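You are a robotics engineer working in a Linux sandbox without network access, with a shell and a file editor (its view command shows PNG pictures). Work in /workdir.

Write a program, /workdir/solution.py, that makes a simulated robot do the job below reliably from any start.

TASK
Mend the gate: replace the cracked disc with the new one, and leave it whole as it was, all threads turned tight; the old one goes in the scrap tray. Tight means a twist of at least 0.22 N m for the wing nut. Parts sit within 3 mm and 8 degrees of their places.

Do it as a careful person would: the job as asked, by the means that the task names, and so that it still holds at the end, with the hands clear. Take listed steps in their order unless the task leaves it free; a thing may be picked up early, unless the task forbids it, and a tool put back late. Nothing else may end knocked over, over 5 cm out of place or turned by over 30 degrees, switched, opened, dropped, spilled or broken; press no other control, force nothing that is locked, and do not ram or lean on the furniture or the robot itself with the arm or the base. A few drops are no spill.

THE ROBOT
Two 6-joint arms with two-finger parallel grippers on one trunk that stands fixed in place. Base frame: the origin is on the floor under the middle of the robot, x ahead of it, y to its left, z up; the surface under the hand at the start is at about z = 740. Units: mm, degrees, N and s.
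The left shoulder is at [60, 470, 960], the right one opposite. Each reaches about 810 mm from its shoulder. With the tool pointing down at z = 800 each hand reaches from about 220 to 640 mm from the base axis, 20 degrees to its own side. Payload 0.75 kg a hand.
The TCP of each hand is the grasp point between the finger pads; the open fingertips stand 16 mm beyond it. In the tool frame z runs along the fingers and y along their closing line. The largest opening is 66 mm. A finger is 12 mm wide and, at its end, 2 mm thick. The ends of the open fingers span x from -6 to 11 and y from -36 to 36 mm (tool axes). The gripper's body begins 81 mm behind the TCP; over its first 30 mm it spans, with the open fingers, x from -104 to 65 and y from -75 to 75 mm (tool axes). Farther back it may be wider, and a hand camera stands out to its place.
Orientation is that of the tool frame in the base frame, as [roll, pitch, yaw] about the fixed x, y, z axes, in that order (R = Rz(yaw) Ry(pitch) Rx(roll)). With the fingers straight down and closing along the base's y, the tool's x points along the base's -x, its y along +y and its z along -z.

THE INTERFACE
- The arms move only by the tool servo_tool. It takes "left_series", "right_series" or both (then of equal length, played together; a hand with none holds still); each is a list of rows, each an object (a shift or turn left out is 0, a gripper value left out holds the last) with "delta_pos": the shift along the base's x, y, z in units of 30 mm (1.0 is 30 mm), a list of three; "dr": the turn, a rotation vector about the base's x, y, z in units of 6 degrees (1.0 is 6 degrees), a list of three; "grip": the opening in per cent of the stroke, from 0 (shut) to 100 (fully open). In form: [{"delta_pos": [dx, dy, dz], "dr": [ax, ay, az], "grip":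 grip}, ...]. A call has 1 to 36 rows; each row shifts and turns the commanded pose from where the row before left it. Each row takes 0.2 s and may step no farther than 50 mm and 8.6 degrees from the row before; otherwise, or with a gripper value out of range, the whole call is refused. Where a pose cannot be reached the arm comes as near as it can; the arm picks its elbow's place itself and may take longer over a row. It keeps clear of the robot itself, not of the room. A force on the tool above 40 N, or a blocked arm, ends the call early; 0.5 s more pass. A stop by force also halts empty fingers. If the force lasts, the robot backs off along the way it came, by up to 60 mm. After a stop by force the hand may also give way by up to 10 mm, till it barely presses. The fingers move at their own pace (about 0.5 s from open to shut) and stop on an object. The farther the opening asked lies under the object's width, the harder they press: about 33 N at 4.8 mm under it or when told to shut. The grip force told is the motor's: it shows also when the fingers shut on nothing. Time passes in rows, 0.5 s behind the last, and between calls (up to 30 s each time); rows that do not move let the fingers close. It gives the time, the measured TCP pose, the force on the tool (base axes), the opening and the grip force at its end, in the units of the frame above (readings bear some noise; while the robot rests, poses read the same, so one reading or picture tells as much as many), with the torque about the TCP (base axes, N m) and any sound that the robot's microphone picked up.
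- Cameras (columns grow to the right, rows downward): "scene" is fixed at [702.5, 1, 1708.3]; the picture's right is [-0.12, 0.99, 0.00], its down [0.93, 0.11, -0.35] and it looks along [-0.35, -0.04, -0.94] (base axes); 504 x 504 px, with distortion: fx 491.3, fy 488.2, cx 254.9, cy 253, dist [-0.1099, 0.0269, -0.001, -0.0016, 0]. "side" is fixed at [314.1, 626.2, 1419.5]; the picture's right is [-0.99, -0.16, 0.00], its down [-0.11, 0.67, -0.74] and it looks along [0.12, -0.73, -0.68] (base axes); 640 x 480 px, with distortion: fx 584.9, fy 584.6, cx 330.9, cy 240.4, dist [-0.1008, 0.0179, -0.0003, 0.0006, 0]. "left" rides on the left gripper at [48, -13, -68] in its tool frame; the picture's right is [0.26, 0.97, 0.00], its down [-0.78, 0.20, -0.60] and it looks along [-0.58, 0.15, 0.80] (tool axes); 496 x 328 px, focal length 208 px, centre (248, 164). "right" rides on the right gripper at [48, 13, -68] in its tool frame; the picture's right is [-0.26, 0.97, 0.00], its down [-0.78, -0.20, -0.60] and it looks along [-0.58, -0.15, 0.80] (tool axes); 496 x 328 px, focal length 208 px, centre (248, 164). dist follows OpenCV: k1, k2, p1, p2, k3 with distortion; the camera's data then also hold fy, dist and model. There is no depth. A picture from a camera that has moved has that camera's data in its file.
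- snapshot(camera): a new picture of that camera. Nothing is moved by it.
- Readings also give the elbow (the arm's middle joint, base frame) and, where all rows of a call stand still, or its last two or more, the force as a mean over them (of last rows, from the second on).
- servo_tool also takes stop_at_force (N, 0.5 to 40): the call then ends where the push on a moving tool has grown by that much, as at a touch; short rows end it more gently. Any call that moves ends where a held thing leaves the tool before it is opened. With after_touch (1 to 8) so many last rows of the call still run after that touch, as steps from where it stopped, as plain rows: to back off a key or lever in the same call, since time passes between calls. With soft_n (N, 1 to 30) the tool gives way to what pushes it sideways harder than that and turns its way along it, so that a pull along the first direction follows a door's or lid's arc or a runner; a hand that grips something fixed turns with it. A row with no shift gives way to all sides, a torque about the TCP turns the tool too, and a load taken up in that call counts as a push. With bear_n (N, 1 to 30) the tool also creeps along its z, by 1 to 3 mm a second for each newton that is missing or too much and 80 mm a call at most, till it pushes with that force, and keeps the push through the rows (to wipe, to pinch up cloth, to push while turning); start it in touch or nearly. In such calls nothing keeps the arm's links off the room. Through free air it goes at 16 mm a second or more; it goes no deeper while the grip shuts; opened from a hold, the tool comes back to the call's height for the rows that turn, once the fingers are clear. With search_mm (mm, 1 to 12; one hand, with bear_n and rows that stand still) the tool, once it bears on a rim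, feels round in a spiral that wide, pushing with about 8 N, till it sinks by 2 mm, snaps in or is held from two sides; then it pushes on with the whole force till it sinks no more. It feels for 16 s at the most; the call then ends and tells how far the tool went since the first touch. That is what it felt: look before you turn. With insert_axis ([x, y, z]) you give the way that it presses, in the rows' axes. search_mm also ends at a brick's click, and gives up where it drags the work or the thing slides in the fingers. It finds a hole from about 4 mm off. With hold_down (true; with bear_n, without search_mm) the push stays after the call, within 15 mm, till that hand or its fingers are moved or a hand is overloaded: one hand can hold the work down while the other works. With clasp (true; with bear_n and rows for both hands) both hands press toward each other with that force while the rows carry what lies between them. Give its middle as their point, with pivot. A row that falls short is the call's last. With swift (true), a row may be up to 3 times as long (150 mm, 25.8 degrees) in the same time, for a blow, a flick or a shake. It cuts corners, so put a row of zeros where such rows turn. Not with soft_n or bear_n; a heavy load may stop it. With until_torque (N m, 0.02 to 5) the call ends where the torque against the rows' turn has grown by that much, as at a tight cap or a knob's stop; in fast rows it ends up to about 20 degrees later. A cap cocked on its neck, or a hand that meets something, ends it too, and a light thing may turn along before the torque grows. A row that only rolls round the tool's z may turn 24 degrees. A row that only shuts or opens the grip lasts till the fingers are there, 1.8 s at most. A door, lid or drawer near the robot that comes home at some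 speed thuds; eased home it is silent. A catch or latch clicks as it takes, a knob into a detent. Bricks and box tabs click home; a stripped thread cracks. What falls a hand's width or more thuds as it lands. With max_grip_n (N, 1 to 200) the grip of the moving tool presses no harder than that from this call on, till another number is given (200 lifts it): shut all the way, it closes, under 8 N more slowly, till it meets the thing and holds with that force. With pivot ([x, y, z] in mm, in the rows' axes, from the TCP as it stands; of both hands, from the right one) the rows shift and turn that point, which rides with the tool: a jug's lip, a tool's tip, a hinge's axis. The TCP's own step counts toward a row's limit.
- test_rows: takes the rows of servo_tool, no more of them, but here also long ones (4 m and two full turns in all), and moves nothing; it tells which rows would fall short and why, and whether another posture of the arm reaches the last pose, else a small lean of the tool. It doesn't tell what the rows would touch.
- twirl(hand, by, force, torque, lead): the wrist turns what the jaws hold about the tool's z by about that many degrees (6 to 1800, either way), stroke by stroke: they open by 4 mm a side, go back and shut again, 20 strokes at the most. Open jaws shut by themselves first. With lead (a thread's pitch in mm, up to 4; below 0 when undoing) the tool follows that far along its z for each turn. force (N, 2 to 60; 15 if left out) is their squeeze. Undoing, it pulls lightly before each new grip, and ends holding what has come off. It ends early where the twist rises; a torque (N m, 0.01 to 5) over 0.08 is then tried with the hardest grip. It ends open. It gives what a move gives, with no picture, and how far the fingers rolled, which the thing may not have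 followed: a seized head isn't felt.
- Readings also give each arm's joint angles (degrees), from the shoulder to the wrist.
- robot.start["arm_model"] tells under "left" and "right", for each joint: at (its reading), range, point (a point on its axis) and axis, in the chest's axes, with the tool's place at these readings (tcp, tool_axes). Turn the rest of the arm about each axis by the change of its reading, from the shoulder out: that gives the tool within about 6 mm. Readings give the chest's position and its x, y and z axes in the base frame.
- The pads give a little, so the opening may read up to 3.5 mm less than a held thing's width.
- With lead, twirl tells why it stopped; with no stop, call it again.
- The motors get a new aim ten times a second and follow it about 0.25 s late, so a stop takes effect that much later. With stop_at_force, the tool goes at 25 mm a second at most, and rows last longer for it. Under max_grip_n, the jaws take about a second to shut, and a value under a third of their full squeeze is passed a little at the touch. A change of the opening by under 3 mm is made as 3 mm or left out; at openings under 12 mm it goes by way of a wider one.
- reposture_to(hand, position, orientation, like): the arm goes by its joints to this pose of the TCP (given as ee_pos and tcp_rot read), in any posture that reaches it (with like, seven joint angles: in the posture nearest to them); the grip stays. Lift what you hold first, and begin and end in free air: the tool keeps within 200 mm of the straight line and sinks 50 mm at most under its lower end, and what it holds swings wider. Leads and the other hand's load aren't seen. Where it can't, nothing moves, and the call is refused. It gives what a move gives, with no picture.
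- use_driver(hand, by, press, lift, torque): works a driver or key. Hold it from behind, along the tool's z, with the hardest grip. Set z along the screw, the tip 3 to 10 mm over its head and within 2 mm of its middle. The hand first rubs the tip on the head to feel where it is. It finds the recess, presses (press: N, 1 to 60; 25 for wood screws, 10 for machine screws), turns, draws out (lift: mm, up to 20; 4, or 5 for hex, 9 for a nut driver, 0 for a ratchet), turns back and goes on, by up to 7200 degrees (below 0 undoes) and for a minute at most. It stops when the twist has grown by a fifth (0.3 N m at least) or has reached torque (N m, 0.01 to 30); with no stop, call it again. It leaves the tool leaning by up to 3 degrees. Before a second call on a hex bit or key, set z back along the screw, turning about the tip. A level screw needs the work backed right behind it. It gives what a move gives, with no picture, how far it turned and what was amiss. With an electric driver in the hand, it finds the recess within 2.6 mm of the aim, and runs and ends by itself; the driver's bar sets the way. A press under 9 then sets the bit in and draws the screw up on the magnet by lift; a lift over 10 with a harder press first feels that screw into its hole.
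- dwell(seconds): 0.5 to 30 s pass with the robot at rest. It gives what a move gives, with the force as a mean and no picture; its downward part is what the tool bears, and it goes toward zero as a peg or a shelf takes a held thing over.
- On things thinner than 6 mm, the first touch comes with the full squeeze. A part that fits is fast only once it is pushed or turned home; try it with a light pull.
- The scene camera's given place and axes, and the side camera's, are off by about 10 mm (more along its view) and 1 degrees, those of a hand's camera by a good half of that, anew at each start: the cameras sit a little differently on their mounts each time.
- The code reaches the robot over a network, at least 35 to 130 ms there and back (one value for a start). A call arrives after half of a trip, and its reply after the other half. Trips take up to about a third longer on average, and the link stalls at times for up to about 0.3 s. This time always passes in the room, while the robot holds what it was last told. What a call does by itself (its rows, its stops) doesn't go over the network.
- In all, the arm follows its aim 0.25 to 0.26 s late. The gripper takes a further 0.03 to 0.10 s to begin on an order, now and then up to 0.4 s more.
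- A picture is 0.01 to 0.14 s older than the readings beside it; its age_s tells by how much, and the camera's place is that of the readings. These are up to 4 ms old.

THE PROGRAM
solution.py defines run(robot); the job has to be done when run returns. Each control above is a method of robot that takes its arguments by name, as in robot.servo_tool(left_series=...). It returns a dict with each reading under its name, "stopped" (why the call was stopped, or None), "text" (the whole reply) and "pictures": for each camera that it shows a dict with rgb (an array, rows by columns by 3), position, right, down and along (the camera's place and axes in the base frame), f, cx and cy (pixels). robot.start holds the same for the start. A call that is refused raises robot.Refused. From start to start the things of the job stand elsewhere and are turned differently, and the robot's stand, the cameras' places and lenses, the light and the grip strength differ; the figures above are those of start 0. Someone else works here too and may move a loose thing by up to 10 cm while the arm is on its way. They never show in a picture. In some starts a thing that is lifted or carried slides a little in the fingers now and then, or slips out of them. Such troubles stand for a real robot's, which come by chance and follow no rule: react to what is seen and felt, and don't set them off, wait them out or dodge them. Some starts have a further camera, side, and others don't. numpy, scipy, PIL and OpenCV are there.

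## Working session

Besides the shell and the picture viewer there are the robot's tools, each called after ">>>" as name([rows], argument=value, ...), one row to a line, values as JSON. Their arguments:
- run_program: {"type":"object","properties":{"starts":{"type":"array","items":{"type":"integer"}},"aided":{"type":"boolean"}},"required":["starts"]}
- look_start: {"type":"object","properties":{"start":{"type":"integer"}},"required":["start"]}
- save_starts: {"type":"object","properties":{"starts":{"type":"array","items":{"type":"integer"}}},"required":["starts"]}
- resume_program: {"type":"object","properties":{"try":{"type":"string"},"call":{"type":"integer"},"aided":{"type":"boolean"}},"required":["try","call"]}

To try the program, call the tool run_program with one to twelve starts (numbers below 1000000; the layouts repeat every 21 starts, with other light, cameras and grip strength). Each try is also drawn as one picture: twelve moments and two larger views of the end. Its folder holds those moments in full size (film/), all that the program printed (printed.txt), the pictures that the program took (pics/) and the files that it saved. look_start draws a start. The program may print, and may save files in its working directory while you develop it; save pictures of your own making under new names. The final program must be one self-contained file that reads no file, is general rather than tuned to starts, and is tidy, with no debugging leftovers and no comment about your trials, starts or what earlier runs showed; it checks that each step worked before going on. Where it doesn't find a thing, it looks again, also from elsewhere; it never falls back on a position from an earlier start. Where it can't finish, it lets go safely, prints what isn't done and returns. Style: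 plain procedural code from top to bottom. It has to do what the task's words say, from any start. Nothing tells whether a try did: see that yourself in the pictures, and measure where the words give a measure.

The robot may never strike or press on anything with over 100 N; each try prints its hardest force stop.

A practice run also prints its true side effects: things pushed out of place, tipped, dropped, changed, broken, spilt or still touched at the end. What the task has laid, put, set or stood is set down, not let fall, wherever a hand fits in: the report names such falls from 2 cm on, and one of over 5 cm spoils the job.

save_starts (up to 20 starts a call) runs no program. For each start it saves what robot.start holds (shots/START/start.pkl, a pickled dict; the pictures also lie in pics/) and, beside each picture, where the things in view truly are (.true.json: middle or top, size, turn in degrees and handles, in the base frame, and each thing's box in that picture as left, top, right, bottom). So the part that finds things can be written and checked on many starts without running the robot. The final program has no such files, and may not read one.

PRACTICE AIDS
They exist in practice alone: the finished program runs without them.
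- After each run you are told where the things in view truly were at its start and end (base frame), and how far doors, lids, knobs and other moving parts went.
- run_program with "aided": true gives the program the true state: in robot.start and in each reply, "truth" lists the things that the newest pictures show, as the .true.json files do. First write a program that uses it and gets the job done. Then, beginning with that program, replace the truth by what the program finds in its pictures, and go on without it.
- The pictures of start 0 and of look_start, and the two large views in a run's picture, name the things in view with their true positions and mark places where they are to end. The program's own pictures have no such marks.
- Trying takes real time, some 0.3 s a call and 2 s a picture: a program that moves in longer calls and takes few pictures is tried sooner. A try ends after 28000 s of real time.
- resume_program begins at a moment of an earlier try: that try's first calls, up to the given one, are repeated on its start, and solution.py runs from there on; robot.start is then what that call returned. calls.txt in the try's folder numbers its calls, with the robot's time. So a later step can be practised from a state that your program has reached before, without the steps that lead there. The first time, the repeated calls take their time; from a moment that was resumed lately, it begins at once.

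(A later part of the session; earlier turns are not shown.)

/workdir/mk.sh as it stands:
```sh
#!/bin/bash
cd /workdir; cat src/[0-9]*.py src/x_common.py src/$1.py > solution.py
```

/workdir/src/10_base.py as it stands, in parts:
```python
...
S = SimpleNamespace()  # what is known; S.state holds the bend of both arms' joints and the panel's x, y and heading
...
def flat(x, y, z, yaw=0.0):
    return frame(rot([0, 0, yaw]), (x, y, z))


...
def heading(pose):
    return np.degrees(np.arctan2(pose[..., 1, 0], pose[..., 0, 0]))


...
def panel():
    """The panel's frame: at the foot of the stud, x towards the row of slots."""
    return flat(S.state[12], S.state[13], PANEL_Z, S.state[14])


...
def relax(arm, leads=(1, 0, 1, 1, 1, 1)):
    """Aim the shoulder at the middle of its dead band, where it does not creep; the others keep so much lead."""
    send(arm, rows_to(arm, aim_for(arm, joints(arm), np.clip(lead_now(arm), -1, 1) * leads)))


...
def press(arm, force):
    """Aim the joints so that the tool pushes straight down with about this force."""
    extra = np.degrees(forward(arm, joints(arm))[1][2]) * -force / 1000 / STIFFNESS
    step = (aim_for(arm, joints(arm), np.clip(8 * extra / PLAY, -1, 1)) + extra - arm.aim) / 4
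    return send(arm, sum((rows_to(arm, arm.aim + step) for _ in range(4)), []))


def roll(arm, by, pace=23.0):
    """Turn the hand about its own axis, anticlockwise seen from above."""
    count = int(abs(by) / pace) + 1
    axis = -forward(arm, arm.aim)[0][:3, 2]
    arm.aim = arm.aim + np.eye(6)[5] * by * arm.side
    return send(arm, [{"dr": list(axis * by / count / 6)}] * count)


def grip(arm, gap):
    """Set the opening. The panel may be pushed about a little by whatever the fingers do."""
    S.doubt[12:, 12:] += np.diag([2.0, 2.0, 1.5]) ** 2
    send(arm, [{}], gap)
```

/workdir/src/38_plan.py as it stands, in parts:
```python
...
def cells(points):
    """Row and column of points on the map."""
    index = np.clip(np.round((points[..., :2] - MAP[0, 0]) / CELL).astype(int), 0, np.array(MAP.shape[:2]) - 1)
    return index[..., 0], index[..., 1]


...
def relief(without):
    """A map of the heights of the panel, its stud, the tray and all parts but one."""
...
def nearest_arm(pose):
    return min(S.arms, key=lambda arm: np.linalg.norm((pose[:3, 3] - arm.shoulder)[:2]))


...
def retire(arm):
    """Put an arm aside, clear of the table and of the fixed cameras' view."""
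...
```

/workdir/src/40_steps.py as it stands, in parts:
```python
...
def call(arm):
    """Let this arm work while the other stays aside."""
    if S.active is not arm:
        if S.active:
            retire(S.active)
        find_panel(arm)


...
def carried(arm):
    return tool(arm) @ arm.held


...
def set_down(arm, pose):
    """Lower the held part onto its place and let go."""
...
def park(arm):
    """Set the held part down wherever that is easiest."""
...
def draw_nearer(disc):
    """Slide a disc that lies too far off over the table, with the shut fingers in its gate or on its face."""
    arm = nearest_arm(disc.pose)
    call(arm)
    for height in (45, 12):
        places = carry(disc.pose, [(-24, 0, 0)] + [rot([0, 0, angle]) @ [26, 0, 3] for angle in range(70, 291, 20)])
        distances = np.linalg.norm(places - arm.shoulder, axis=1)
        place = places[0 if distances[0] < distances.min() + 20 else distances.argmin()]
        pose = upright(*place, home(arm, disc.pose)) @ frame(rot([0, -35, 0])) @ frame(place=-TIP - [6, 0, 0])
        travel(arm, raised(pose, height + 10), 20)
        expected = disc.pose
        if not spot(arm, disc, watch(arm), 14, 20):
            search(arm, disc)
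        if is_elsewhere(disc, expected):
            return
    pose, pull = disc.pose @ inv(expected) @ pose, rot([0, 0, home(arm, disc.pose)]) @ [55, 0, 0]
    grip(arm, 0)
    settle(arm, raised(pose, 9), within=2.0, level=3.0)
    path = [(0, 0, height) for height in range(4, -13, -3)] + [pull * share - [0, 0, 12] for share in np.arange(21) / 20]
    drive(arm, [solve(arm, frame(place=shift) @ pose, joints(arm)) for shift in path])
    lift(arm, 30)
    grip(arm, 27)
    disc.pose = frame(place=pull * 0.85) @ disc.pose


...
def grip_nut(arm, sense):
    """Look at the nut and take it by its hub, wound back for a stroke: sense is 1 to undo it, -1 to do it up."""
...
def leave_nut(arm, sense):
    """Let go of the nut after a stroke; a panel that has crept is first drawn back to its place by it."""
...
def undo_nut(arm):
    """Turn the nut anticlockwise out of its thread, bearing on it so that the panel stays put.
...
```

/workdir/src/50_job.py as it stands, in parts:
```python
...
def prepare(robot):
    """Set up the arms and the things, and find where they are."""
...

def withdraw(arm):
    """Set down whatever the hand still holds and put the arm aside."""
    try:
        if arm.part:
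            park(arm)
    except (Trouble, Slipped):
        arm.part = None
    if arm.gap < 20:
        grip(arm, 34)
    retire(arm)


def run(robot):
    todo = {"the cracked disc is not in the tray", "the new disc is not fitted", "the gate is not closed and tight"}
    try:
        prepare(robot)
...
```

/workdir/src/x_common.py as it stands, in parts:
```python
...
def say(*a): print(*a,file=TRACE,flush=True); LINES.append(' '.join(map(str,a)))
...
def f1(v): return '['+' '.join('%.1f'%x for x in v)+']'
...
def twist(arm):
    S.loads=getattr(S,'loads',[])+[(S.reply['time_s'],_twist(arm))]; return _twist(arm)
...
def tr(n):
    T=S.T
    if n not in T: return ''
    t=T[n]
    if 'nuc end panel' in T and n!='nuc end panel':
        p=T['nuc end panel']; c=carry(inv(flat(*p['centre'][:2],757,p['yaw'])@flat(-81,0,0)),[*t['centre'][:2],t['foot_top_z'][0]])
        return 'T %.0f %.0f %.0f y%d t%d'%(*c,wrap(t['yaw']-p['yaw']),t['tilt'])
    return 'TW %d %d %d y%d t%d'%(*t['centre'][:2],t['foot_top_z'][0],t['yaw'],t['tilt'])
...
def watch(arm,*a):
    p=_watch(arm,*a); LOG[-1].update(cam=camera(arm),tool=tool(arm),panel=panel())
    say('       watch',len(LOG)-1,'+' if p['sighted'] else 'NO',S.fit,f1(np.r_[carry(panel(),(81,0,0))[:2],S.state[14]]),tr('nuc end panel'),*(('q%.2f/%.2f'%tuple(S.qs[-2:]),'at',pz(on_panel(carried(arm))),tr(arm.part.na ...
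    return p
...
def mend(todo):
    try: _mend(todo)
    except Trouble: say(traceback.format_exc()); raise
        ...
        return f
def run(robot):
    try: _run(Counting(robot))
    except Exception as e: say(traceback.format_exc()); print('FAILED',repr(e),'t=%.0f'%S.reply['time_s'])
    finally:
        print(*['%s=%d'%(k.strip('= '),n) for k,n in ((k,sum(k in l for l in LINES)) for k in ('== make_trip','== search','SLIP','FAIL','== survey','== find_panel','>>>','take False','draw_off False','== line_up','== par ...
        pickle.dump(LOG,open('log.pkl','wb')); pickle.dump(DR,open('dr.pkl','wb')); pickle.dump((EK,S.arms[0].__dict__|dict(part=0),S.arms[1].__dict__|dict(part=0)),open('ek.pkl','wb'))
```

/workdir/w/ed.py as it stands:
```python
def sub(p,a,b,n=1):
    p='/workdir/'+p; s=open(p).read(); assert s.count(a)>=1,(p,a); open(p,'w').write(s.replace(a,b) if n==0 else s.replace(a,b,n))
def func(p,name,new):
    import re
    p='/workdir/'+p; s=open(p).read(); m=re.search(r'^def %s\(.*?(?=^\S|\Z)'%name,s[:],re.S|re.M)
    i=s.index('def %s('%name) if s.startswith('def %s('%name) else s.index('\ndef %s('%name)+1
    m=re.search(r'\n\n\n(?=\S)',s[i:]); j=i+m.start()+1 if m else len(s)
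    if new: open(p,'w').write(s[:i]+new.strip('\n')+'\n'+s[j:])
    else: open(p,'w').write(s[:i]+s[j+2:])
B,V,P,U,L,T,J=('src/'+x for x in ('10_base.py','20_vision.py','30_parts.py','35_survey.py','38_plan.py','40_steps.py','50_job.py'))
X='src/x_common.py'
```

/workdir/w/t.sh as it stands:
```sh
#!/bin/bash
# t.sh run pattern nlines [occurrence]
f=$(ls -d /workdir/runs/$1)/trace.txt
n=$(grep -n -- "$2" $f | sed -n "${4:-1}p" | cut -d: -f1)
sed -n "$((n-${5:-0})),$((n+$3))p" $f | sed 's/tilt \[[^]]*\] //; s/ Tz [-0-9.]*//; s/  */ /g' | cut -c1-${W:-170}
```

```bash
cd /workdir/w && cat > e33.py <<'EOF'
from ed import *
sub(T,'''    path = [(0, 0, height) for height in range(4, -13, -3)] + [pull * share - [0, 0, 12] for share in np.arange(21) / 20]
''','''    path = [(0, 0, height) for height in range(4, -13, -3)] + list(np.linspace(0, pull, 21) - [0, 0, 12])
''')
func(J,'withdraw','''
def withdraw(arm):
    """Set down whatever the hand still holds, if need be right where it is, and put the arm aside."""
    try:
        if arm.part:
            park(arm)
    except Trouble:
        place = carried(arm)[:3, 3]
        set_down(arm, flat(*place[:2], relief(arm.part)[cells(place)], heading(carried(arm))))
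    except Slipped:
        arm.part = None
    if arm.gap < 20:
        grip(arm, 34)
    retire(arm)
''')
func(J,'run','''
def run(robot):
    todo = {"the cracked disc is not in the tray", "the new disc is not fitted", "the gate is not closed and tight"}
    try:
        prepare(robot)
        mend(todo)
    except (Trouble, robot.Refused) as trouble:
        print("Stopped:", trouble)
    for arm in S.arms:
        try:
            withdraw(arm)
        except (Trouble, Slipped, robot.Refused):
            todo.add("the " + arm.hand + " hand is not put aside")
    print("Not done: " + "; ".join(sorted(todo)) if todo else "The gate is mended.")
''')
EOF
python e33.py; cd ..; ./mk.sh x12; python -c "import solution"; rm -f trace.txt; cat w/sum.py
```

```text
import re,sys,glob,numpy as np
for d in sorted(glob.glob('/workdir/runs/%s*'%sys.argv[1]),key=lambda d:(d.split('_')[0],int(d.split('start')[-1]))):
    try: L=open(d+'/trace.txt').read().split('\n')
    except: continue
    tw=[tuple(map(float,m.groups())) for l in L for m in [re.search(r'watch .*? TW (\S+) (\S+) \S+ y(\S+)',l)] if m]
    tw=np.array(tw); cr=np.linalg.norm(tw[:,:2]-tw[0,:2],axis=1)
    ev=[]; cur=None
    for i,l in enumerate(L):
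        if l.startswith('== put_on') or l.startswith('== put_aside') or l.startswith('== scrap') or l.startswith('== do_up'): cur=l.split()[-1][:4]
        for k,n in (('== search','search'),('SLIP','SLIP'),('take False','take!'),('draw_off False','draw!'),('line_up False','line!'),('== park','park'),('settle!','settle!'),('heard','heard'),('out of reach','reach'),('stopped in','STOP')):
            if k in l: ev.append('%s:%s@%d'%(cur,n,i+1))
    lu=[]; 
    for l in L:
        if l.startswith('== thread_on'): lu.append(0)
        if l.startswith('== line_up'): lu[-1]+=1
    print(d.split('/')[-1],'creep max %.0f end %.0f yaw %.0f'%(cr.max(),cr[-1],np.abs(tw[:,2]-tw[0,2]).max()),'tries',lu,'NO',sum(' NO ' in l for l in L),' '.join(ev[:12]))
```

>>> run_program(starts=[40,41,42,43,44,45,46,47,48,49,50,51], aided=true)

```text
start 40: the program ran to its end; ended at 707 s after 650 calls; force stops 0; side effects: none; picture: runs/034_start40/film.png
truly, at the start (base frame, mm): nuc end panel middle [464.0, 45.0, 763.0], turned -58.0 degrees; new disc middle [534.0, 286.0, 749.0], turned -12.0 degrees; spacer middle [421.0, 114.0, 768.0], turned -58.0 degrees; wing nut middle [421.0, 114.0, 786.0], turned -58.0 degrees; cracked disc middle [421.0, 114.0, 766.0], turned -58.0 degrees; scrap top [425.0, -195.0, 744.0], turned -90.0 degrees; scrap tray middle [425.0, -195.0, 755.0], turned -90.0 degrees
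truly, at the end (base frame, mm): nuc end panel middle [451.0, 42.0, 763.0], turned -60.0 degrees; new disc middle [411.0, 112.0, 766.0], turned -60.0 degrees; spacer middle [412.0, 112.0, 768.0], turned -54.0 degrees; wing nut middle [411.0, 112.0, 786.0], turned -57.0 degrees; cracked disc middle [427.0, -196.0, 753.0], turned -60.0 degrees; scrap top [425.0, -195.0, 744.0], turned -90.0 degrees; honey section middle [320.0, -565.0, 794.0], turned -88.0 degrees; honey section middle [408.0, -569.0, 794.0], turned -91.0 degrees; honey section middle [496.0, -565.0, 794.0], turned -89.0 degrees; honey section middle [584.0, -569.0, 794.0], turned -92.0 degrees; scrap tray middle [425.0, -195.0, 755.0], turned -90.0 degrees; section crate middle [496.0, -790.0, 777.0], turned -90.0 degrees
The gate is mended.
make_trip=10 survey=1 find_panel=3 line_up=3 [1.2 3.6 4.3 4.4]

start 41: the program ran to its end; ended at 709 s after 647 calls; force stops 0; side effects: none; picture: runs/034_start41/film.png
truly, at the start (base frame, mm): nuc end panel middle [401.0, -152.0, 763.0], turned -81.0 degrees; new disc middle [382.0, 111.0, 749.0], turned -80.0 degrees; spacer middle [389.0, -72.0, 768.0], turned -81.0 degrees; wing nut middle [389.0, -72.0, 786.0], turned -81.0 degrees; cracked disc middle [389.0, -72.0, 766.0], turned -81.0 degrees; scrap top [375.0, -395.0, 744.0], turned -90.0 degrees; scrap tray middle [375.0, -395.0, 755.0], turned -90.0 degrees; honey section middle [446.0, -765.0, 794.0], turned -89.0 degrees; entrance gate leaflet middle [695.0, -52.0, 873.0], turned -106.0 degrees; honey section middle [358.0, -769.0, 794.0], turned -91.0 degrees; honey section middle [534.0, -769.0, 794.0], turned -92.0 degrees; honey section middle [270.0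, -765.0, 794.0], turned -88.0 degrees
truly, at the end (base frame, mm): nuc end panel middle [388.0, -156.0, 763.0], turned -83.0 degrees; new disc middle [378.0, -75.0, 766.0], turned -83.0 degrees; spacer middle [378.0, -75.0, 768.0], turned -86.0 degrees; wing nut middle [378.0, -75.0, 786.0], turned -84.0 degrees; cracked disc middle [376.0, -395.0, 753.0], turned -61.0 degrees; scrap top [375.0, -395.0, 744.0], turned -90.0 degrees; scrap tray middle [375.0, -395.0, 755.0], turned -90.0 degrees; honey section middle [270.0, -765.0, 794.0], turned -88.0 degrees; honey section middle [358.0, -769.0, 794.0], turned -91.0 degrees; honey section middle [446.0, -765.0, 794.0], turned -89.0 degrees; honey section middle [534.0, -769.0, 794.0], turned -92.0 degrees
The gate is mended.
make_trip=10 survey=1 find_panel=3 line_up=3 [3.5 3.6 4.3 4.7]

start 42: the program ran to its end; ended at 728 s after 632 calls; force stops 0; side effects: none; picture: runs/034_start42/film.png
truly, at the start (base frame, mm): nuc end panel middle [427.0, -33.0, 763.0], turned -95.0 degrees; new disc middle [547.0, 228.0, 749.0], turned -72.0 degrees; spacer middle [434.0, 48.0, 768.0], turned -95.0 degrees; wing nut middle [434.0, 48.0, 786.0], turned -95.0 degrees; cracked disc middle [434.0, 48.0, 766.0], turned -95.0 degrees; scrap top [425.0, -295.0, 744.0], turned -90.0 degrees; scrap tray middle [425.0, -295.0, 755.0], turned -90.0 degrees
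truly, at the end (base frame, mm): nuc end panel middle [426.0, -24.0, 763.0], turned -96.0 degrees; new disc middle [434.0, 56.0, 766.0], turned -97.0 degrees; spacer middle [433.0, 56.0, 768.0], turned -100.0 degrees; wing nut middle [434.0, 56.0, 786.0], turned -96.0 degrees; cracked disc middle [426.0, -294.0, 753.0], turned -59.0 degrees; scrap top [425.0, -295.0, 744.0], turned -90.0 degrees; honey section middle [320.0, -665.0, 794.0], turned -88.0 degrees; honey section middle [408.0, -669.0, 794.0], turned -91.0 degrees; honey section middle [496.0, -665.0, 794.0], turned -89.0 degrees; scrap tray middle [425.0, -295.0, 755.0], turned -90.0 degrees; honey section middle [584.0, -669.0, 794.0], turned -92.0 degrees
The gate is mended.
make_trip=9 search=1 FAIL=1 survey=1 find_panel=3 line_up=3 [2.7 3.4 4.3 5.8]

start 43: the program ran to its end; ended at 737 s after 650 calls; force stops 0; side effects: none; picture: runs/034_start43/film.png
truly, at the start (base frame, mm): nuc end panel middle [364.0, -39.0, 763.0], turned -89.0 degrees; new disc middle [534.0, 87.0, 749.0], turned -24.0 degrees; spacer middle [363.0, 42.0, 768.0], turned -89.0 degrees; wing nut middle [363.0, 42.0, 786.0], turned -89.0 degrees; cracked disc middle [363.0, 42.0, 766.0], turned -89.0 degrees; scrap top [425.0, -295.0, 744.0], turned -90.0 degrees; scrap tray middle [425.0, -295.0, 755.0], turned -90.0 degrees; entrance gate leaflet middle [747.0, -77.0, 873.0], turned -79.0 degrees
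truly, at the end (base frame, mm): nuc end panel middle [367.0, -30.0, 763.0], turned -89.0 degrees; new disc middle [364.0, 51.0, 766.0], turned -89.0 degrees; spacer middle [365.0, 51.0, 768.0], turned -86.0 degrees; wing nut middle [365.0, 51.0, 786.0], turned -83.0 degrees; cracked disc middle [426.0, -294.0, 753.0], turned -58.0 degrees; scrap top [425.0, -295.0, 744.0], turned -90.0 degrees; honey section middle [320.0, -665.0, 794.0], turned -88.0 degrees; honey section middle [408.0, -669.0, 794.0], turned -91.0 degrees; honey section middle [496.0, -665.0, 794.0], turned -89.0 degrees; scrap tray middle [425.0, -295.0, 755.0], turned -90.0 degrees; honey section middle [584.0, -669.0, 794.0], turned -92.0 degrees
The gate is mended.
make_trip=12 survey=1 find_panel=5 line_up=3 [2.6 3.2 4.6 5.1]

start 44: the program ran to its end; ended at 694 s after 634 calls; force stops 0; side effects: none; picture: runs/034_start44/film.png
truly, at the start (base frame, mm): nuc end panel middle [347.0, -119.0, 763.0], turned -100.0 degrees; new disc middle [471.0, 100.0, 749.0], turned -4.0 degrees; spacer middle [361.0, -40.0, 768.0], turned -100.0 degrees; wing nut middle [361.0, -40.0, 786.0], turned -100.0 degrees; cracked disc middle [361.0, -40.0, 766.0], turned -100.0 degrees; scrap top [375.0, -345.0, 744.0], turned -90.0 degrees; scrap tray middle [375.0, -345.0, 755.0], turned -90.0 degrees
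truly, at the end (base frame, mm): nuc end panel middle [344.0, -118.0, 763.0], turned -100.0 degrees; new disc middle [358.0, -39.0, 766.0], turned -100.0 degrees; spacer middle [358.0, -39.0, 768.0], turned -124.0 degrees; wing nut middle [358.0, -39.0, 786.0], turned 80.0 degrees; cracked disc middle [375.0, -350.0, 753.0], turned -90.0 degrees; scrap top [375.0, -345.0, 744.0], turned -90.0 degrees; scrap tray middle [375.0, -345.0, 755.0], turned -90.0 degrees; honey section middle [358.0, -719.0, 794.0], turned -91.0 degrees; honey section middle [270.0, -715.0, 794.0], turned -88.0 degrees; honey section middle [446.0, -715.0, 794.0], turned -89.0 degrees
The gate is mended.
make_trip=9 survey=1 find_panel=3 line_up=3 [3.4 3.3 3.8 4.1]

start 45: the program ran to its end; ended at 984 s after 777 calls; force stops 0; side effects: none; picture: runs/034_start45/film.png
truly, at the start (base frame, mm): nuc end panel middle [441.0, -35.0, 763.0], turned -78.0 degrees; new disc middle [525.0, 226.0, 749.0], turned -111.0 degrees; spacer middle [424.0, 45.0, 768.0], turned -78.0 degrees; wing nut middle [424.0, 45.0, 786.0], turned -78.0 degrees; cracked disc middle [424.0, 45.0, 766.0], turned -78.0 degrees; scrap top [425.0, -295.0, 744.0], turned -90.0 degrees; scrap tray middle [425.0, -295.0, 755.0], turned -90.0 degrees
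truly, at the end (base frame, mm): nuc end panel middle [340.0, 29.0, 763.0], turned -150.0 degrees; new disc middle [445.0, 334.0, 749.0], turned 175.0 degrees; spacer middle [410.0, 70.0, 768.0], turned -150.0 degrees; wing nut middle [410.0, 69.0, 792.0], turned -172.0 degrees; cracked disc middle [410.0, 69.0, 766.0], turned -151.0 degrees; scrap top [425.0, -295.0, 744.0], turned -90.0 degrees; honey section middle [320.0, -665.0, 794.0], turned -88.0 degrees; honey section middle [408.0, -669.0, 794.0], turned -91.0 degrees; honey section middle [496.0, -665.0, 794.0], turned -89.0 degrees; scrap tray middle [425.0, -295.0, 755.0], turned -90.0 degrees; honey section middle [584.0, -669.0, 794.0], turned -92.0 degrees
Stopped: the wing nut does not come off the stud
Not done: the cracked disc is not in the tray; the gate is not closed and tight; the new disc is not fitted
make_trip=8 FAIL=1 survey=14 find_panel=14 draw_off False=8 []

start 46: the program ran to its end; ended at 783 s after 706 calls; force stops 0; side effects: none; picture: runs/034_start46/film.png
truly, at the start (base frame, mm): nuc end panel middle [425.0, -13.0, 763.0], turned -93.0 degrees; new disc middle [599.0, 155.0, 749.0], turned 89.0 degrees; spacer middle [429.0, 68.0, 768.0], turned -93.0 degrees; wing nut middle [429.0, 68.0, 786.0], turned -93.0 degrees; cracked disc middle [429.0, 68.0, 766.0], turned -93.0 degrees; scrap top [475.0, -245.0, 744.0], turned -90.0 degrees; scrap tray middle [475.0, -245.0, 755.0], turned -90.0 degrees
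truly, at the end (base frame, mm): nuc end panel middle [434.0, -13.0, 763.0], turned -89.0 degrees; new disc middle [434.0, 68.0, 766.0], turned -90.0 degrees; spacer middle [434.0, 68.0, 768.0], turned -89.0 degrees; wing nut middle [433.0, 68.0, 786.0], turned -96.0 degrees; cracked disc middle [474.0, -247.0, 753.0], turned -77.0 degrees; scrap top [471.0, -251.0, 744.0], turned -90.0 degrees; honey section middle [370.0, -615.0, 794.0], turned -88.0 degrees; honey section middle [458.0, -619.0, 794.0], turned -91.0 degrees; honey section middle [546.0, -615.0, 794.0], turned -89.0 degrees; scrap tray middle [471.0, -251.0, 755.0], turned -90.0 degrees; honey section middle [634.0, -619.0, 794.0], turned -92.0 degrees
The gate is mended.
make_trip=9 FAIL=4 survey=1 find_panel=3 line_up=3 [3.1 3.6 4.3 4.6]

start 47: the program ran to its end; ended at 765 s after 647 calls; force stops 0; side effects: none; picture: runs/034_start47/film.png
truly, at the start (base frame, mm): nuc end panel middle [441.0, 3.0, 763.0], turned -78.0 degrees; new disc middle [397.0, 283.0, 749.0], turned 106.0 degrees; spacer middle [423.0, 82.0, 768.0], turned -78.0 degrees; wing nut middle [423.0, 82.0, 786.0], turned -78.0 degrees; cracked disc middle [423.0, 82.0, 766.0], turned -78.0 degrees; scrap top [425.0, -295.0, 744.0], turned -90.0 degrees; scrap tray middle [425.0, -295.0, 755.0], turned -90.0 degrees; entrance gate leaflet middle [726.0, -154.0, 873.0], turned -103.0 degrees
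truly, at the end (base frame, mm): nuc end panel middle [427.0, -1.0, 763.0], turned -81.0 degrees; new disc middle [414.0, 79.0, 766.0], turned -81.0 degrees; spacer middle [414.0, 79.0, 768.0], turned -66.0 degrees; wing nut middle [414.0, 79.0, 786.0], turned -57.0 degrees; cracked disc middle [426.0, -295.0, 753.0], turned -62.0 degrees; scrap top [425.0, -295.0, 744.0], turned -90.0 degrees; honey section middle [320.0, -665.0, 794.0], turned -88.0 degrees; honey section middle [408.0, -669.0, 794.0], turned -91.0 degrees; honey section middle [496.0, -665.0, 794.0], turned -89.0 degrees; scrap tray middle [425.0, -295.0, 755.0], turned -90.0 degrees; honey section middle [584.0, -669.0, 794.0], turned -92.0 degrees
The gate is mended.
make_trip=9 survey=1 find_panel=3 line_up=3 [2.1 3.6 4.7 5.0]

start 48: the program ran to its end; ended at 729 s after 612 calls; force stops 0; side effects: none; picture: runs/034_start48/film.png
truly, at the start (base frame, mm): nuc end panel middle [462.0, 32.0, 763.0], turned -104.0 degrees; new disc middle [499.0, 268.0, 749.0], turned -44.0 degrees; spacer middle [481.0, 110.0, 768.0], turned -104.0 degrees; wing nut middle [481.0, 110.0, 786.0], turned -104.0 degrees; cracked disc middle [481.0, 110.0, 766.0], turned -104.0 degrees; scrap top [425.0, -295.0, 744.0], turned -90.0 degrees; scrap tray middle [425.0, -295.0, 755.0], turned -90.0 degrees
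truly, at the end (base frame, mm): nuc end panel middle [463.0, 33.0, 763.0], turned -104.0 degrees; new disc middle [483.0, 111.0, 766.0], turned -104.0 degrees; spacer middle [482.0, 111.0, 768.0], turned -103.0 degrees; wing nut middle [482.0, 111.0, 786.0], turned -104.0 degrees; cracked disc middle [423.0, -294.0, 753.0], turned -89.0 degrees; scrap top [425.0, -295.0, 744.0], turned -90.0 degrees; honey section middle [320.0, -665.0, 794.0], turned -88.0 degrees; honey section middle [408.0, -669.0, 794.0], turned -91.0 degrees; honey section middle [496.0, -665.0, 794.0], turned -89.0 degrees; scrap tray middle [425.0, -295.0, 755.0], turned -90.0 degrees; honey section middle [584.0, -669.0, 794.0], turned -92.0 degrees
The gate is mended.
make_trip=9 survey=1 find_panel=3 line_up=3 [3.0 3.9 4.4 5.2]

start 49: the program ran to its end; ended at 764 s after 683 calls; force stops 0; side effects: none; picture: runs/034_start49/film.png
truly, at the start (base frame, mm): nuc end panel middle [454.0, -112.0, 763.0], turned -89.0 degrees; new disc middle [504.0, 154.0, 749.0], turned 70.0 degrees; spacer middle [454.0, -31.0, 768.0], turned -89.0 degrees; wing nut middle [454.0, -31.0, 786.0], turned -89.0 degrees; cracked disc middle [454.0, -31.0, 766.0], turned -89.0 degrees; scrap top [475.0, -345.0, 744.0], turned -90.0 degrees; scrap tray middle [475.0, -345.0, 755.0], turned -90.0 degrees
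truly, at the end (base frame, mm): nuc end panel middle [456.0, -114.0, 763.0], turned -89.0 degrees; new disc middle [456.0, -33.0, 766.0], turned -88.0 degrees; spacer middle [456.0, -34.0, 768.0], turned -103.0 degrees; wing nut middle [455.0, -33.0, 786.0], turned -88.0 degrees; cracked disc middle [473.0, -344.0, 753.0], turned -75.0 degrees; scrap top [475.0, -345.0, 744.0], turned -90.0 degrees; honey section middle [370.0, -715.0, 794.0], turned -88.0 degrees; scrap tray middle [475.0, -345.0, 755.0], turned -90.0 degrees; honey section middle [458.0, -719.0, 794.0], turned -91.0 degrees; honey section middle [546.0, -715.0, 794.0], turned -89.0 degrees; honey section middle [634.0, -719.0, 794.0], turned -92.0 degrees
The gate is mended.
make_trip=9 survey=1 find_panel=3 line_up=3 [2.8 3.4 4.6 5.4]

start 50: the program ran to its end; ended at 793 s after 658 calls; force stops 0; side effects: none; picture: runs/034_start50/film.png
truly, at the start (base frame, mm): nuc end panel middle [337.0, -76.0, 763.0], turned -100.0 degrees; new disc middle [535.0, 66.0, 749.0], turned -5.0 degrees; spacer middle [351.0, 3.0, 768.0], turned -100.0 degrees; wing nut middle [351.0, 3.0, 786.0], turned -100.0 degrees; cracked disc middle [351.0, 3.0, 766.0], turned -100.0 degrees; scrap top [375.0, -395.0, 744.0], turned -90.0 degrees; scrap tray middle [375.0, -395.0, 755.0], turned -90.0 degrees; entrance gate leaflet middle [744.0, -170.0, 873.0], turned -94.0 degrees
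truly, at the end (base frame, mm): nuc end panel middle [330.0, -74.0, 763.0], turned -101.0 degrees; new disc middle [345.0, 5.0, 766.0], turned -102.0 degrees; spacer middle [344.0, 5.0, 768.0], turned -133.0 degrees; wing nut middle [345.0, 5.0, 786.0], turned 82.0 degrees; cracked disc middle [375.0, -399.0, 753.0], turned -90.0 degrees; scrap top [375.0, -395.0, 744.0], turned -90.0 degrees; scrap tray middle [375.0, -395.0, 755.0], turned -90.0 degrees; honey section middle [358.0, -769.0, 794.0], turned -91.0 degrees; honey section middle [270.0, -765.0, 794.0], turned -88.0 degrees; honey section middle [446.0, -765.0, 794.0], turned -89.0 degrees; honey section middle [534.0, -769.0, 794.0], turned -92.0 degrees
The gate is mended.
make_trip=11 survey=1 find_panel=5 line_up=3 [3.0 3.7 4.5 4.8]

start 51: the program ran to its end; ended at 755 s after 667 calls; force stops 0; side effects: none; picture: runs/034_start51/film.png
truly, at the start (base frame, mm): nuc end panel middle [483.0, -158.0, 763.0], turned -88.0 degrees; new disc middle [533.0, 102.0, 749.0], turned 146.0 degrees; spacer middle [481.0, -77.0, 768.0], turned -88.0 degrees; wing nut middle [481.0, -77.0, 786.0], turned -88.0 degrees; cracked disc middle [481.0, -77.0, 766.0], turned -88.0 degrees; scrap top [525.0, -395.0, 744.0], turned -90.0 degrees; scrap tray middle [525.0, -395.0, 755.0], turned -90.0 degrees
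truly, at the end (base frame, mm): nuc end panel middle [460.0, -148.0, 763.0], turned -92.0 degrees; new disc middle [462.0, -68.0, 766.0], turned -91.0 degrees; spacer middle [463.0, -67.0, 768.0], turned -98.0 degrees; wing nut middle [462.0, -67.0, 786.0], turned -106.0 degrees; cracked disc middle [527.0, -394.0, 753.0], turned -78.0 degrees; scrap top [525.0, -395.0, 744.0], turned -90.0 degrees; scrap tray middle [525.0, -395.0, 755.0], turned -90.0 degrees; honey section middle [420.0, -765.0, 794.0], turned -88.0 degrees; honey section middle [508.0, -769.0, 794.0], turned -91.0 degrees; honey section middle [596.0, -765.0, 794.0], turned -89.0 degrees
The gate is mended.
make_trip=9 survey=1 find_panel=3 line_up=3 [4.3 3.9 5.2 5.3]
```

```bash
cd /workdir && python w/sum.py 034; W=190 w/t.sh 034_start45 "== make_trip" 50 1 22
```

```text
034_start40 creep max 19 end 13 yaw 2 tries [1, 1, 1] NO 12 
034_start41 creep max 21 end 14 yaw 2 tries [1, 1, 1] NO 5 
034_start42 creep max 9 end 9 yaw 2 tries [1, 1, 1] NO 12 nut:search@353
034_start43 creep max 17 end 9 yaw 2 tries [1, 1, 1] NO 10 
034_start44 creep max 9 end 3 yaw 2 tries [1, 1, 1] NO 6 
034_start45 creep max 154 end 117 yaw 113 tries [] NO 87 nut:draw!@177 nut:draw!@236 nut:draw!@309 nut:draw!@382 nut:draw!@455 nut:draw!@528 nut:draw!@601 nut:draw!@674
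034_start46 creep max 10 end 9 yaw 4 tries [1, 1, 1] NO 9 
034_start47 creep max 15 end 15 yaw 3 tries [1, 1, 1] NO 7 
034_start48 creep max 14 end 1 yaw 4 tries [1, 1, 1] NO 9 
034_start49 creep max 17 end 3 yaw 2 tries [1, 1, 1] NO 11 
034_start50 creep max 11 end 7 yaw 3 tries [1, 1, 1] NO 8 
034_start51 creep max 25 end 25 yaw 4 tries [1, 1, 1] NO 9 
 178 #145 roll l [-2.2 -0.1 26.5] yaw -63 gap 12.0 Fz 11.3 
 180 #147 grip l [-0.9 0.1 28.6] yaw -63 gap 46.0 Fz -1.4 
 181 #148 lift l [-1.2 -0.2 33.5] yaw -63 gap 46.0 Fz -1.3 
 183 #149 roll l [0.1 0.6 36.3] yaw 118 gap 46.0 Fz -1.3 
 watch 17 + (85, 85) [435.0 -32.4 -78.2] TW 439 -31 740 y-79 t0
 spot wing nut q1.42 [0.2 -0.0 24.4 -83.6 0.0] T -1 -0 25 y-83 t0
 184 #151 roll l [1.4 0.6 36.6] yaw 108 gap 46.0 Fz -1.0 
 186 #153 settle l [0.8 -0.4 28.7] yaw 108 gap 46.0 Fz 0.4 
 188 #154 grip l [0.5 -0.4 28.6] yaw 109 gap 12.4 Fz 0.4 
 189 #155 press l [0.6 -0.4 28.4] yaw 109 gap 12.4 Fz 10.4 
 192 #156 roll l [-1.0 -0.2 28.4] yaw -62 gap 12.0 Fz 7.0 
 194 #158 grip l [-0.3 0.3 29.1] yaw -62 gap 46.0 Fz -0.6 
 194 #159 lift l [0.2 0.7 36.2] yaw -62 gap 46.0 Fz -1.3 
 197 #160 roll l [0.9 0.5 37.1] yaw 119 gap 46.0 Fz -2.4 
 watch 18 + (85, 85) [434.6 -31.9 -77.9] TW 439 -30 740 y-78 t0
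 spot wing nut q1.38 [0.4 -0.0 24.5 -83.8 0.0] T 0 -0 25 y96 t0
 198 #162 roll l [2.9 1.6 38.4] yaw 108 gap 46.0 Fz 0.0 
 199 #163 settle l [0.0 0.5 28.3] yaw 108 gap 46.0 Fz 0.8 
 200 #164 grip l [0.1 0.2 27.0] yaw 108 gap 12.4 Fz 2.2 
 202 #165 press l [0.2 0.1 26.8] yaw 108 gap 12.4 Fz 13.7 
 204 #166 roll l [-0.5 -0.5 26.3] yaw -1 gap 12.0 Fz 8.5 
 206 #168 grip l [2.8 1.0 31.5] yaw -1 gap 45.8 Fz 1.2 
== make_trip wing nut
 plan left way 180 lean 0 cost 6.9 [-0.0 0.0 25.5 -20.7 0.0] -> [-90.1 21.8 -17.0 9.3 0.0] False
 216 #171 travel l [0.3 -3.6 76.6] yaw 159 gap 29.8 Fz 0.2 
 watch 19 + (158, 161) [434.1 -32.3 -78.3] TW 439 -30 740 y-78 t0
 spot wing nut q1.19 [-0.3 -0.0 25.6 -23.3 0.0] T 0 1 25 y-24 t0
== take left wing nut 
 220 #175 settle l [1.8 -0.8 51.5] yaw 157 gap 29.8 Fz -0.6 
 watch 20 + (145, 147) [434.3 -32.4 -78.3] TW 439 -30 740 y-78 t0
 spot wing nut q1.04 [0.1 -0.1 24.7 -23.3 0.0] T 0 1 25 y-24 t0
 224 #179 settle l [1.5 -1.4 26.5] yaw 156 gap 29.8 Fz -1.9 
 watch 21 + (140, 143) [434.5 -32.4 -78.2] TW 439 -30 740 y-78 t0
 spot wing nut q1.20 [0.2 -0.1 24.3 -23.5 0.0] T 0 1 25 y-24 t0
 225 #181 grip l [2.2 -1.1 27.7] yaw 156 gap 12.8 Fz 0.4 
== draw_off left
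 watch 22 + (81, 84) [434.4 -32.6 -78.3] TW 439 -30 740 y-78 t0 q1.13/1.14 at [0.0 -0.2 24.1 -23.5 0.1] T 0 1 25 y-24 t0
 227 #183 settle l [0.5 -1.6 33.6] yaw 156 gap 12.8 Fz -2.5 part [-1.5 -0.7 30.7 -23.6 1.0]
 watch 23 + (82, 84) [434.8 -35.6 -78.7] TW 439 -28 739 y-78 t2 q1.03/1.04 at [-0.1 -0.4 24.3 -23.8 0.5] T 1 1 31 y-24 t2
 230 #186 grip l [1.2 -1.4 19.5] yaw 156 gap 29.8 Fz 2.9 
==! draw_off False
== undo_nut left
 236 #190 travel l [-0.4 -0.0 55.8] yaw 119 gap 45.8 Fz -3.2 
 watch 24 + (88, 114) [425.7 -34.4 -79.2] TW 438 -27 740 y-78 t0
 spot wing nut q0.64 FAIL [-0.0 0.0 25.0 -23.7 0.0] T 0 -0 25 y-23 t0
 spot wing nut q0.97 [-1.0 2.5 20.9 -23.9 0.0] T 0 -0 25 y-23 t0
 238 #192 settle l [-0.4 -0.0 43.3] yaw 119 gap 45.8 Fz 0.4 
 watch 25 + (95, 95) [430.0 -33.1 -78.5] TW 438 -27 740 y-78 t0
 240 #194 roll l [-0.5 -4.4 45.7] yaw 167 gap 45.8 Fz -1.0 
 244 #197 settle l [0.0 -0.9 25.2] yaw 168 gap 45.8 Fz -1.8 
 245 #198 grip l [-0.2 -0.7 26.5] yaw 168 gap 12.6 Fz 0.6 
 246 #199 press l [-0.1 -1.2 25.9] yaw 168 gap 12.6 Fz 11.2 
 248 #200 roll l [-2.7 -2.7 25.0] yaw -64 gap 12.4 Fz 10.4 
 250 #202 grip l [-2.3 -2.4 26.4] yaw -64 gap 46.2 Fz -0.4 
 251 #203 lift l [-2.2 -2.2 32.6] yaw -64 gap 46.2 Fz -1.9 
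 253 #204 roll l [-1.8 -3.2 32.2] yaw 119 gap 46.2 Fz -0.8 
 watch 26 NO (18, 148) [430.0 -33.1 -78.5] TW 485 97 740 y33 t0
== find_panel left
 260 #208 travel l [27.1 -26.4 139.1] yaw -155 gap 46.2 Fz -0.6 
 watch 27 NO (19, 149) [430.0 -33.1 -78.5] TW 485 97 740 y33 t0
 263 #211 travel l [14.8 -0.9 143.8] yaw 155 gap 46.2 Fz -0.5 
 watch 28 NO (61, 182) [430.0 -33.1 -78.5] TW 485 97 740 y33 t0
 269 #214 travel l [39.5 -50.3 143.6] yaw -105 gap 46.2 Fz -3.3 
 watch 29 NO (45, 272) [430.0 -33.1 -78.5] TW 485 97 740 y33 t0
== survey
 272 #216 swing_to l [-440.4 6.2 226.3] yaw -102 gap 46.2 Fz 1.7 
 274 #218 swing_to l [71.6 37.9 149.0] yaw 105 gap 46.2 Fz -2.2 
 watch 30 + (139, 145) [479.0 92.5 32.2] TW 485 97 740 y33 t0
 278 #221 travel l [85.9 8.3 79.3] yaw 35 gap 30.4 Fz 0.8 
 watch 31 + (128, 128) [478.5 93.3 32.5] TW 485 97 740 y33 t0
 281 #224 travel l [-1.2 2.5 52.6] yaw 7 gap 46.2 Fz -1.0 
 watch 32 + (70, 72) [478.0 93.1 33.0] TW 485 97 740 y33 t0
 spot wing nut q1.00 [-0.4 -0.4 23.9 -59.6 0.0] T 0 0 25 y-22 t0
```

```bash
cd /workdir && f=runs/034_start45/trace.txt; grep -n "roll\|press\|spot\|draw_off\|>>>\|grip" $f | sed 's/tilt \[[^]]*\] //; s/  */ /g' | awk -F: '$1>40 && $1<330' | grep -v "gap 4[56]" | cut -c1-120 | head -110
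```

```text
41: 52 #41 press l [-0.8 0.1 21.2] yaw 109 gap 12.4 Fz 7.6 Tz 0.03 
42: 54 #42 roll l [-0.7 0.2 21.3] yaw -62 gap 12.0 Fz 10.2 Tz -0.06 
47: spot wing nut q1.30 [0.0 0.0 20.2 -83.8 0.0] T -1 0 20 y96 t0
50: 62 #50 grip l [-0.4 0.0 23.2] yaw 108 gap 12.4 Fz 0.3 Tz 0.0 
51: 63 #51 press l [-0.4 0.0 23.1] yaw 109 gap 12.4 Fz 11.1 Tz 0.02 
52: 66 #52 roll l [-0.5 0.3 23.1] yaw -62 gap 12.0 Fz 11.9 Tz -0.04 
57: spot wing nut q1.13 [0.0 -0.1 20.2 -83.4 0.0] T 0 1 21 y-83 t0
60: 74 #60 grip l [-1.4 -0.7 22.0] yaw 109 gap 12.4 Fz -0.6 Tz -0.04 
61: 76 #61 press l [-1.2 -0.7 21.7] yaw 109 gap 12.4 Fz 11.0 Tz 0.04 
62: 78 #62 roll l [-1.5 -0.6 21.7] yaw -62 gap 12.0 Fz 9.7 Tz -0.01 
67: spot wing nut q1.21 [0.2 -0.1 20.8 -83.2 0.0] T -1 1 21 y97 t0
72: 89 #73 grip l [-0.8 -0.9 22.6] yaw 108 gap 12.6 Fz -0.8 Tz -0.03 
73: 90 #74 press l [-0.7 -0.9 22.4] yaw 109 gap 12.4 Fz 8.7 Tz -0.02 
74: 93 #75 roll l [-1.8 0.0 22.6] yaw -62 gap 12.0 Fz 13.6 Tz -0.09 
79: spot wing nut q1.29 [0.1 -0.1 21.0 -84.0 0.0] T 0 1 22 y-84 t0
82: 102 #84 grip l [0.3 -0.5 25.1] yaw 108 gap 12.4 Fz -0.6 Tz 0.01 
83: 104 #85 press l [0.6 -0.3 24.7] yaw 108 gap 12.4 Fz 8.9 Tz 0.02 
84: 106 #86 roll l [-1.2 0.4 24.6] yaw -63 gap 12.0 Fz 7.4 Tz -0.03 
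89: spot wing nut q1.27 [0.2 -0.2 22.2 -84.7 0.0] T 0 -0 22 y96 t0
92: 115 #94 grip l [-0.6 0.2 25.5] yaw 107 gap 12.6 Fz 1.9 Tz -0.06 
93: 117 #95 press l [-0.4 0.1 25.3] yaw 107 gap 12.4 Fz 12.9 Tz 0.04 
94: 119 #96 roll l [-0.3 -0.5 25.0] yaw -63 gap 12.0 Fz 7.3 Tz -0.05 
99: spot wing nut q1.38 [0.2 -0.1 22.1 -84.9 0.0] T 0 -0 23 y-85 t0
104: 130 #108 grip l [0.1 0.2 26.8] yaw 107 gap 12.4 Fz -0.1 Tz 0.0 
105: 132 #109 press l [-0.0 0.2 26.2] yaw 107 gap 12.4 Fz 13.1 Tz 0.05 
106: 134 #110 roll l [-0.7 0.1 26.2] yaw -63 gap 12.0 Fz 11.3 Tz -0.06 
112: spot wing nut q1.40 [-0.1 0.1 23.4 -85.9 0.0] T 0 1 23 y94 t0
115: 147 #122 grip l [0.0 0.4 27.2] yaw 106 gap 12.4 Fz 0.7 Tz 0.02 
116: 149 #123 press l [-0.4 0.2 26.9] yaw 106 gap 12.4 Fz 8.6 Tz 0.02 
117: 151 #124 roll l [-0.8 -0.5 26.8] yaw -63 gap 12.0 Fz 7.8 Tz -0.05 
122: spot wing nut q1.36 [0.1 -0.1 23.1 -85.3 0.0] T 0 -1 24 y-84 t0
125: 162 #133 grip l [0.4 0.4 27.9] yaw 107 gap 12.4 Fz -0.3 Tz 0.01 
126: 163 #134 press l [0.6 0.5 27.6] yaw 107 gap 12.4 Fz 11.9 Tz 0.07 
127: 165 #135 roll l [-0.3 0.2 27.8] yaw -63 gap 12.0 Fz 10.0 Tz -0.06 
132: spot wing nut q1.39 [0.1 -0.1 23.9 -85.2 0.0] T -1 -0 24 y96 t0
135: 174 #143 grip l [-0.8 -0.3 26.9] yaw 107 gap 12.4 Fz 0.4 Tz 0.01 
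136: 176 #144 press l [-0.5 -0.3 26.9] yaw 107 gap 12.4 Fz 9.1 Tz 0.03 
137: 178 #145 roll l [-2.2 -0.1 26.5] yaw -63 gap 12.0 Fz 11.3 Tz -0.03 
142: spot wing nut q1.42 [0.2 -0.0 24.4 -83.6 0.0] T -1 -0 25 y-83 t0
145: 188 #154 grip l [0.5 -0.4 28.6] yaw 109 gap 12.4 Fz 0.4 Tz -0.03 
146: 189 #155 press l [0.6 -0.4 28.4] yaw 109 gap 12.4 Fz 10.4 Tz 0.05 
147: 192 #156 roll l [-1.0 -0.2 28.4] yaw -62 gap 12.0 Fz 7.0 Tz -0.04 
152: spot wing nut q1.38 [0.4 -0.0 24.5 -83.8 0.0] T 0 -0 25 y96 t0
155: 200 #164 grip l [0.1 0.2 27.0] yaw 108 gap 12.4 Fz 2.2 Tz -0.01 
156: 202 #165 press l [0.2 0.1 26.8] yaw 108 gap 12.4 Fz 13.7 Tz 0.0 
157: 204 #166 roll l [-0.5 -0.5 26.3] yaw -1 gap 12.0 Fz 8.5 Tz -0.01 
163: spot wing nut q1.19 [-0.3 -0.0 25.6 -23.3 0.0] T 0 1 25 y-24 t0
167: spot wing nut q1.04 [0.1 -0.1 24.7 -23.3 0.0] T 0 1 25 y-24 t0
170: spot wing nut q1.20 [0.2 -0.1 24.3 -23.5 0.0] T 0 1 25 y-24 t0
171: 225 #181 grip l [2.2 -1.1 27.7] yaw 156 gap 12.8 Fz 0.4 Tz 0.0 
172:== draw_off left
176: 230 #186 grip l [1.2 -1.4 19.5] yaw 156 gap 29.8 Fz 2.9 Tz -0.02 
177:==! draw_off False
181: spot wing nut q0.64 FAIL [-0.0 0.0 25.0 -23.7 0.0] T 0 -0 25 y-23 t0
182: spot wing nut q0.97 [-1.0 2.5 20.9 -23.9 0.0] T 0 -0 25 y-23 t0
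187: 245 #198 grip l [-0.2 -0.7 26.5] yaw 168 gap 12.6 Fz 0.6 Tz -0.08 
188: 246 #199 press l [-0.1 -1.2 25.9] yaw 168 gap 12.6 Fz 11.2 Tz 0.03 
189: 248 #200 roll l [-2.7 -2.7 25.0] yaw -64 gap 12.4 Fz 10.4 Tz -0.44 
209: spot wing nut q1.00 [-0.4 -0.4 23.9 -59.6 0.0] T 0 0 25 y-22 t0
214: 288 #231 grip l [0.9 -1.3 27.9] yaw -48 gap 12.0 Fz -0.7 Tz 0.03 
215: 289 #232 press l [0.9 -1.7 27.4] yaw -48 gap 12.0 Fz 9.8 Tz 0.03 
216: 292 #233 roll l [0.2 0.1 26.8] yaw 177 gap 11.6 Fz 14.2 Tz -0.56 
222: spot wing nut q1.04 [5.6 0.3 24.2 -21.5 0.0] T -0 -1 25 y-22 t0
226: spot wing nut q1.09 [5.4 0.2 24.3 -20.8 0.0] T -0 -1 25 y-22 t0
229: spot wing nut q1.06 [5.9 -0.2 24.1 -21.1 0.0] T -0 -1 25 y-22 t0
230: 311 #250 grip l [7.1 -0.6 27.6] yaw 159 gap 12.8 Fz -0.5 Tz 0.01 
231:== draw_off left
235: 316 #255 grip l [6.6 -0.6 27.5] yaw 159 gap 29.8 Fz 0.3 Tz 0.04 
236:==! draw_off False
255: spot wing nut q1.29 [0.2 0.0 24.6 -21.9 0.0] T 0 0 25 y-22 t0
260: 358 #286 grip l [-0.1 -0.3 29.1] yaw 170 gap 12.4 Fz 1.0 Tz 0.02 
261: 359 #287 press l [0.1 -0.2 28.9] yaw 170 gap 12.4 Fz 12.8 Tz 0.04 
262: 362 #288 roll l [0.6 -2.2 28.5] yaw 4 gap 12.4 Fz 13.5 Tz -0.58 
282: spot wing nut q1.33 [-0.1 -0.2 24.5 -22.1 0.0] T -1 1 25 y-22 t0
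287: 402 #320 grip l [0.6 -1.4 31.2] yaw -10 gap 12.4 Fz 0.0 Tz 0.01 
288: 403 #321 press l [0.5 -1.8 30.8] yaw -10 gap 12.4 Fz 11.7 Tz 0.02 
289: 406 #322 roll l [-0.3 -1.0 30.5] yaw 177 gap 12.4 Fz 12.7 Tz -0.55 
295: spot wing nut q0.98 [0.2 -0.8 23.3 -27.5 0.0] T 0 1 25 y-22 t0
299: spot wing nut q1.02 [0.2 -0.9 23.7 -28.0 0.0] T 0 1 25 y-22 t0
302: spot wing nut q1.08 [-0.0 -1.1 24.2 -27.6 0.0] T 0 1 25 y-22 t0
303: 422 #337 grip l [1.2 -1.2 27.7] yaw 152 gap 12.8 Fz 0.2 Tz 0.02 
304:== draw_off left
308: 427 #342 grip l [1.1 -0.0 26.0] yaw 152 gap 29.8 Fz 3.1 Tz 0.02 
309:==! draw_off False
328: spot wing nut q1.28 [0.2 0.1 24.5 -22.0 0.0] T -0 0 25 y-22 t0
```

```bash
cd /workdir && grep -c "draw_off False" runs/*/trace.txt | grep -v ":0"; for f in $(grep -l "draw_off False" runs/0[12]*/trace.txt runs/03[0-3]*/trace.txt); do echo $f; grep -B14 -A32 -m1 "draw_off False" $f | grep "roll\|spot\|draw_off\|press" | grep -v "gap 4[56]" | sed 's/tilt \[[^]]*\] //; s/  */ /g' | cut -c1-120; done 2>/dev/null | head -70
```

```text
runs/029_start38/trace.txt:1
runs/034_start45/trace.txt:8
runs/029_start38/trace.txt
 spot wing nut q0.96 [0.4 1.6 22.8 84.7 0.0] T 0 1 25 y-96 t0
 spot wing nut q1.05 [0.6 0.7 24.8 85.5 0.0] T 0 1 25 y-96 t0
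 spot wing nut q1.06 [0.5 0.9 24.0 85.0 0.0] T 0 1 25 y-96 t0
== draw_off left
==! draw_off False
 spot wing nut q0.78 [-0.4 4.1 19.5 81.2 6.3] T 0 1 25 y-99 t0
 spot wing nut q1.05 [0.3 5.0 19.4 82.9 6.3] T 0 1 25 y-99 t0
 spot wing nut q0.99 [0.3 3.6 22.8 81.2 6.3] T 0 1 25 y-99 t0
 spot wing nut q1.09 [0.4 3.1 23.2 81.9 6.3] T 0 1 25 y-99 t0
== draw_off left
```

```bash
cd /workdir && for r in runs/034_* runs/033_*; do echo -n "$r "; awk '/== make_trip/{exit} /spot wing nut/{s=s" "$(NF-2)"/"$(NF-1)} END{print s}' $r/trace.txt | awk '{print $(NF-3),$(NF-2),$(NF-1),$NF, NF}' | tr '\n' ' '; grep -A3 -m1 "== make_trip" $r/trace.txt >/dev/null;  grep -A8 -m1 "== make_trip" $r/trace.txt | grep -m1 spot | awk '{print "then",$(NF-2),$(NF-1)}'; done; ls runs/034_start45; grep -i "nut\|thread\|turn" runs/034_start45/printed.txt | head
```

```text
runs/034_start40 24/y-100 24/y80 25/y-100 25/y79 14 then 25 y-36
runs/034_start41 24/y18 24/y-162 25/y17 25/y-163 14 then 25 y-21
runs/034_start42 24/y-67 24/y111 25/y-68 25/y112 14 then 25 y-23
runs/034_start43 24/y-78 24/y102 25/y-78 25/y101 14 then 25 y-23
runs/034_start44 24/y42 24/y-137 25/y42 25/y-138 14 then 25 y-24
runs/034_start45 24/y-84 24/y96 25/y-83 25/y96 14 then 25 y-24
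runs/034_start46 24/y-69 24/y111 25/y-67 25/y110 18 then 25 y-23
runs/034_start47 24/y-84 24/y99 25/y-81 25/y99 14 then 25 y-23
runs/034_start48 24/y-50 24/y130 25/y-51 25/y131 14 then 25 y-23
runs/034_start49 24/y25 24/y-155 25/y24 25/y-158 14 then 25 y-23
runs/034_start50 24/y-73 24/y107 25/y-73 25/y106 14 runs/034_start51 24/y19 24/y-162 25/y18 25/y-161 14 then 25 y-22
runs/033_start17 24/y-97 24/y83 25/y-96 25/y83 14 then 25 y-32
runs/033_start30 24/y16 24/y-162 25/y17 25/y-164 14 then 25 y-22
runs/033_start32 24/y34 24/y-146 25/y34 25/y-146 14 then 25 y-22
runs/033_start38 24/y-95 24/y86 25/y-94 25/y85 14 then 25 y-31
runs/033_start59 24/y-96 24/y84 25/y-96 25/y84 14 then 25 y-31
calls.txt
dr.pkl
ek.pkl
film
film.png
log.pkl
pics
printed.txt
solution.py
trace.txt
Stopped: the wing nut does not come off the stud
```

```bash
cd /workdir && cat > src/x15.py <<'EOF'

def back(arm, by, beyond, tag):
    """ccw by `by` fast and on in small steps"""
    out = []
    if by > 8: roll(arm, by - 8)
    for k in range(int((min(by, 8) + beyond) / 4)):
        roll(arm, 4); out.append(twist(arm))
        if out[-1] < -0.3: break
    p = watch(arm)
    say('TEST', tag, f1(10 * np.array(out)), 'Fz', S.reply[arm.hand + '_wrist_force'][2], tr('wing nut'), tr('nuc end panel'))
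    return out[-1] > -0.3

def mend(todo):
    call(nearest_arm(panel())); arm = S.active
    undo_nut(arm)
    for cw in (4, 12, 30, 90, 4):
        grip_nut(arm, -1)
        roll(arm, 10)
        press(arm, 5)
        roll(arm, -cw)
        watch(arm); say('TEST engaged by', cw, tr('wing nut'))
        if not back(arm, cw, 32, 'pressed'):
            relax(arm, 0)
            roll(arm, -10)
            if not back(arm, 10, 24, 'unloaded'):
                roll(arm, -10)
                press(arm, -2)
                if not back(arm, 10, 24, 'pulled'):
                    press(arm, 4)
                    roll(arm, -100)
                    back(arm, 100, 24, 'after 100')
        leave_nut(arm, 1)
EOF
./mk.sh x15
```

```text
(no output)
```

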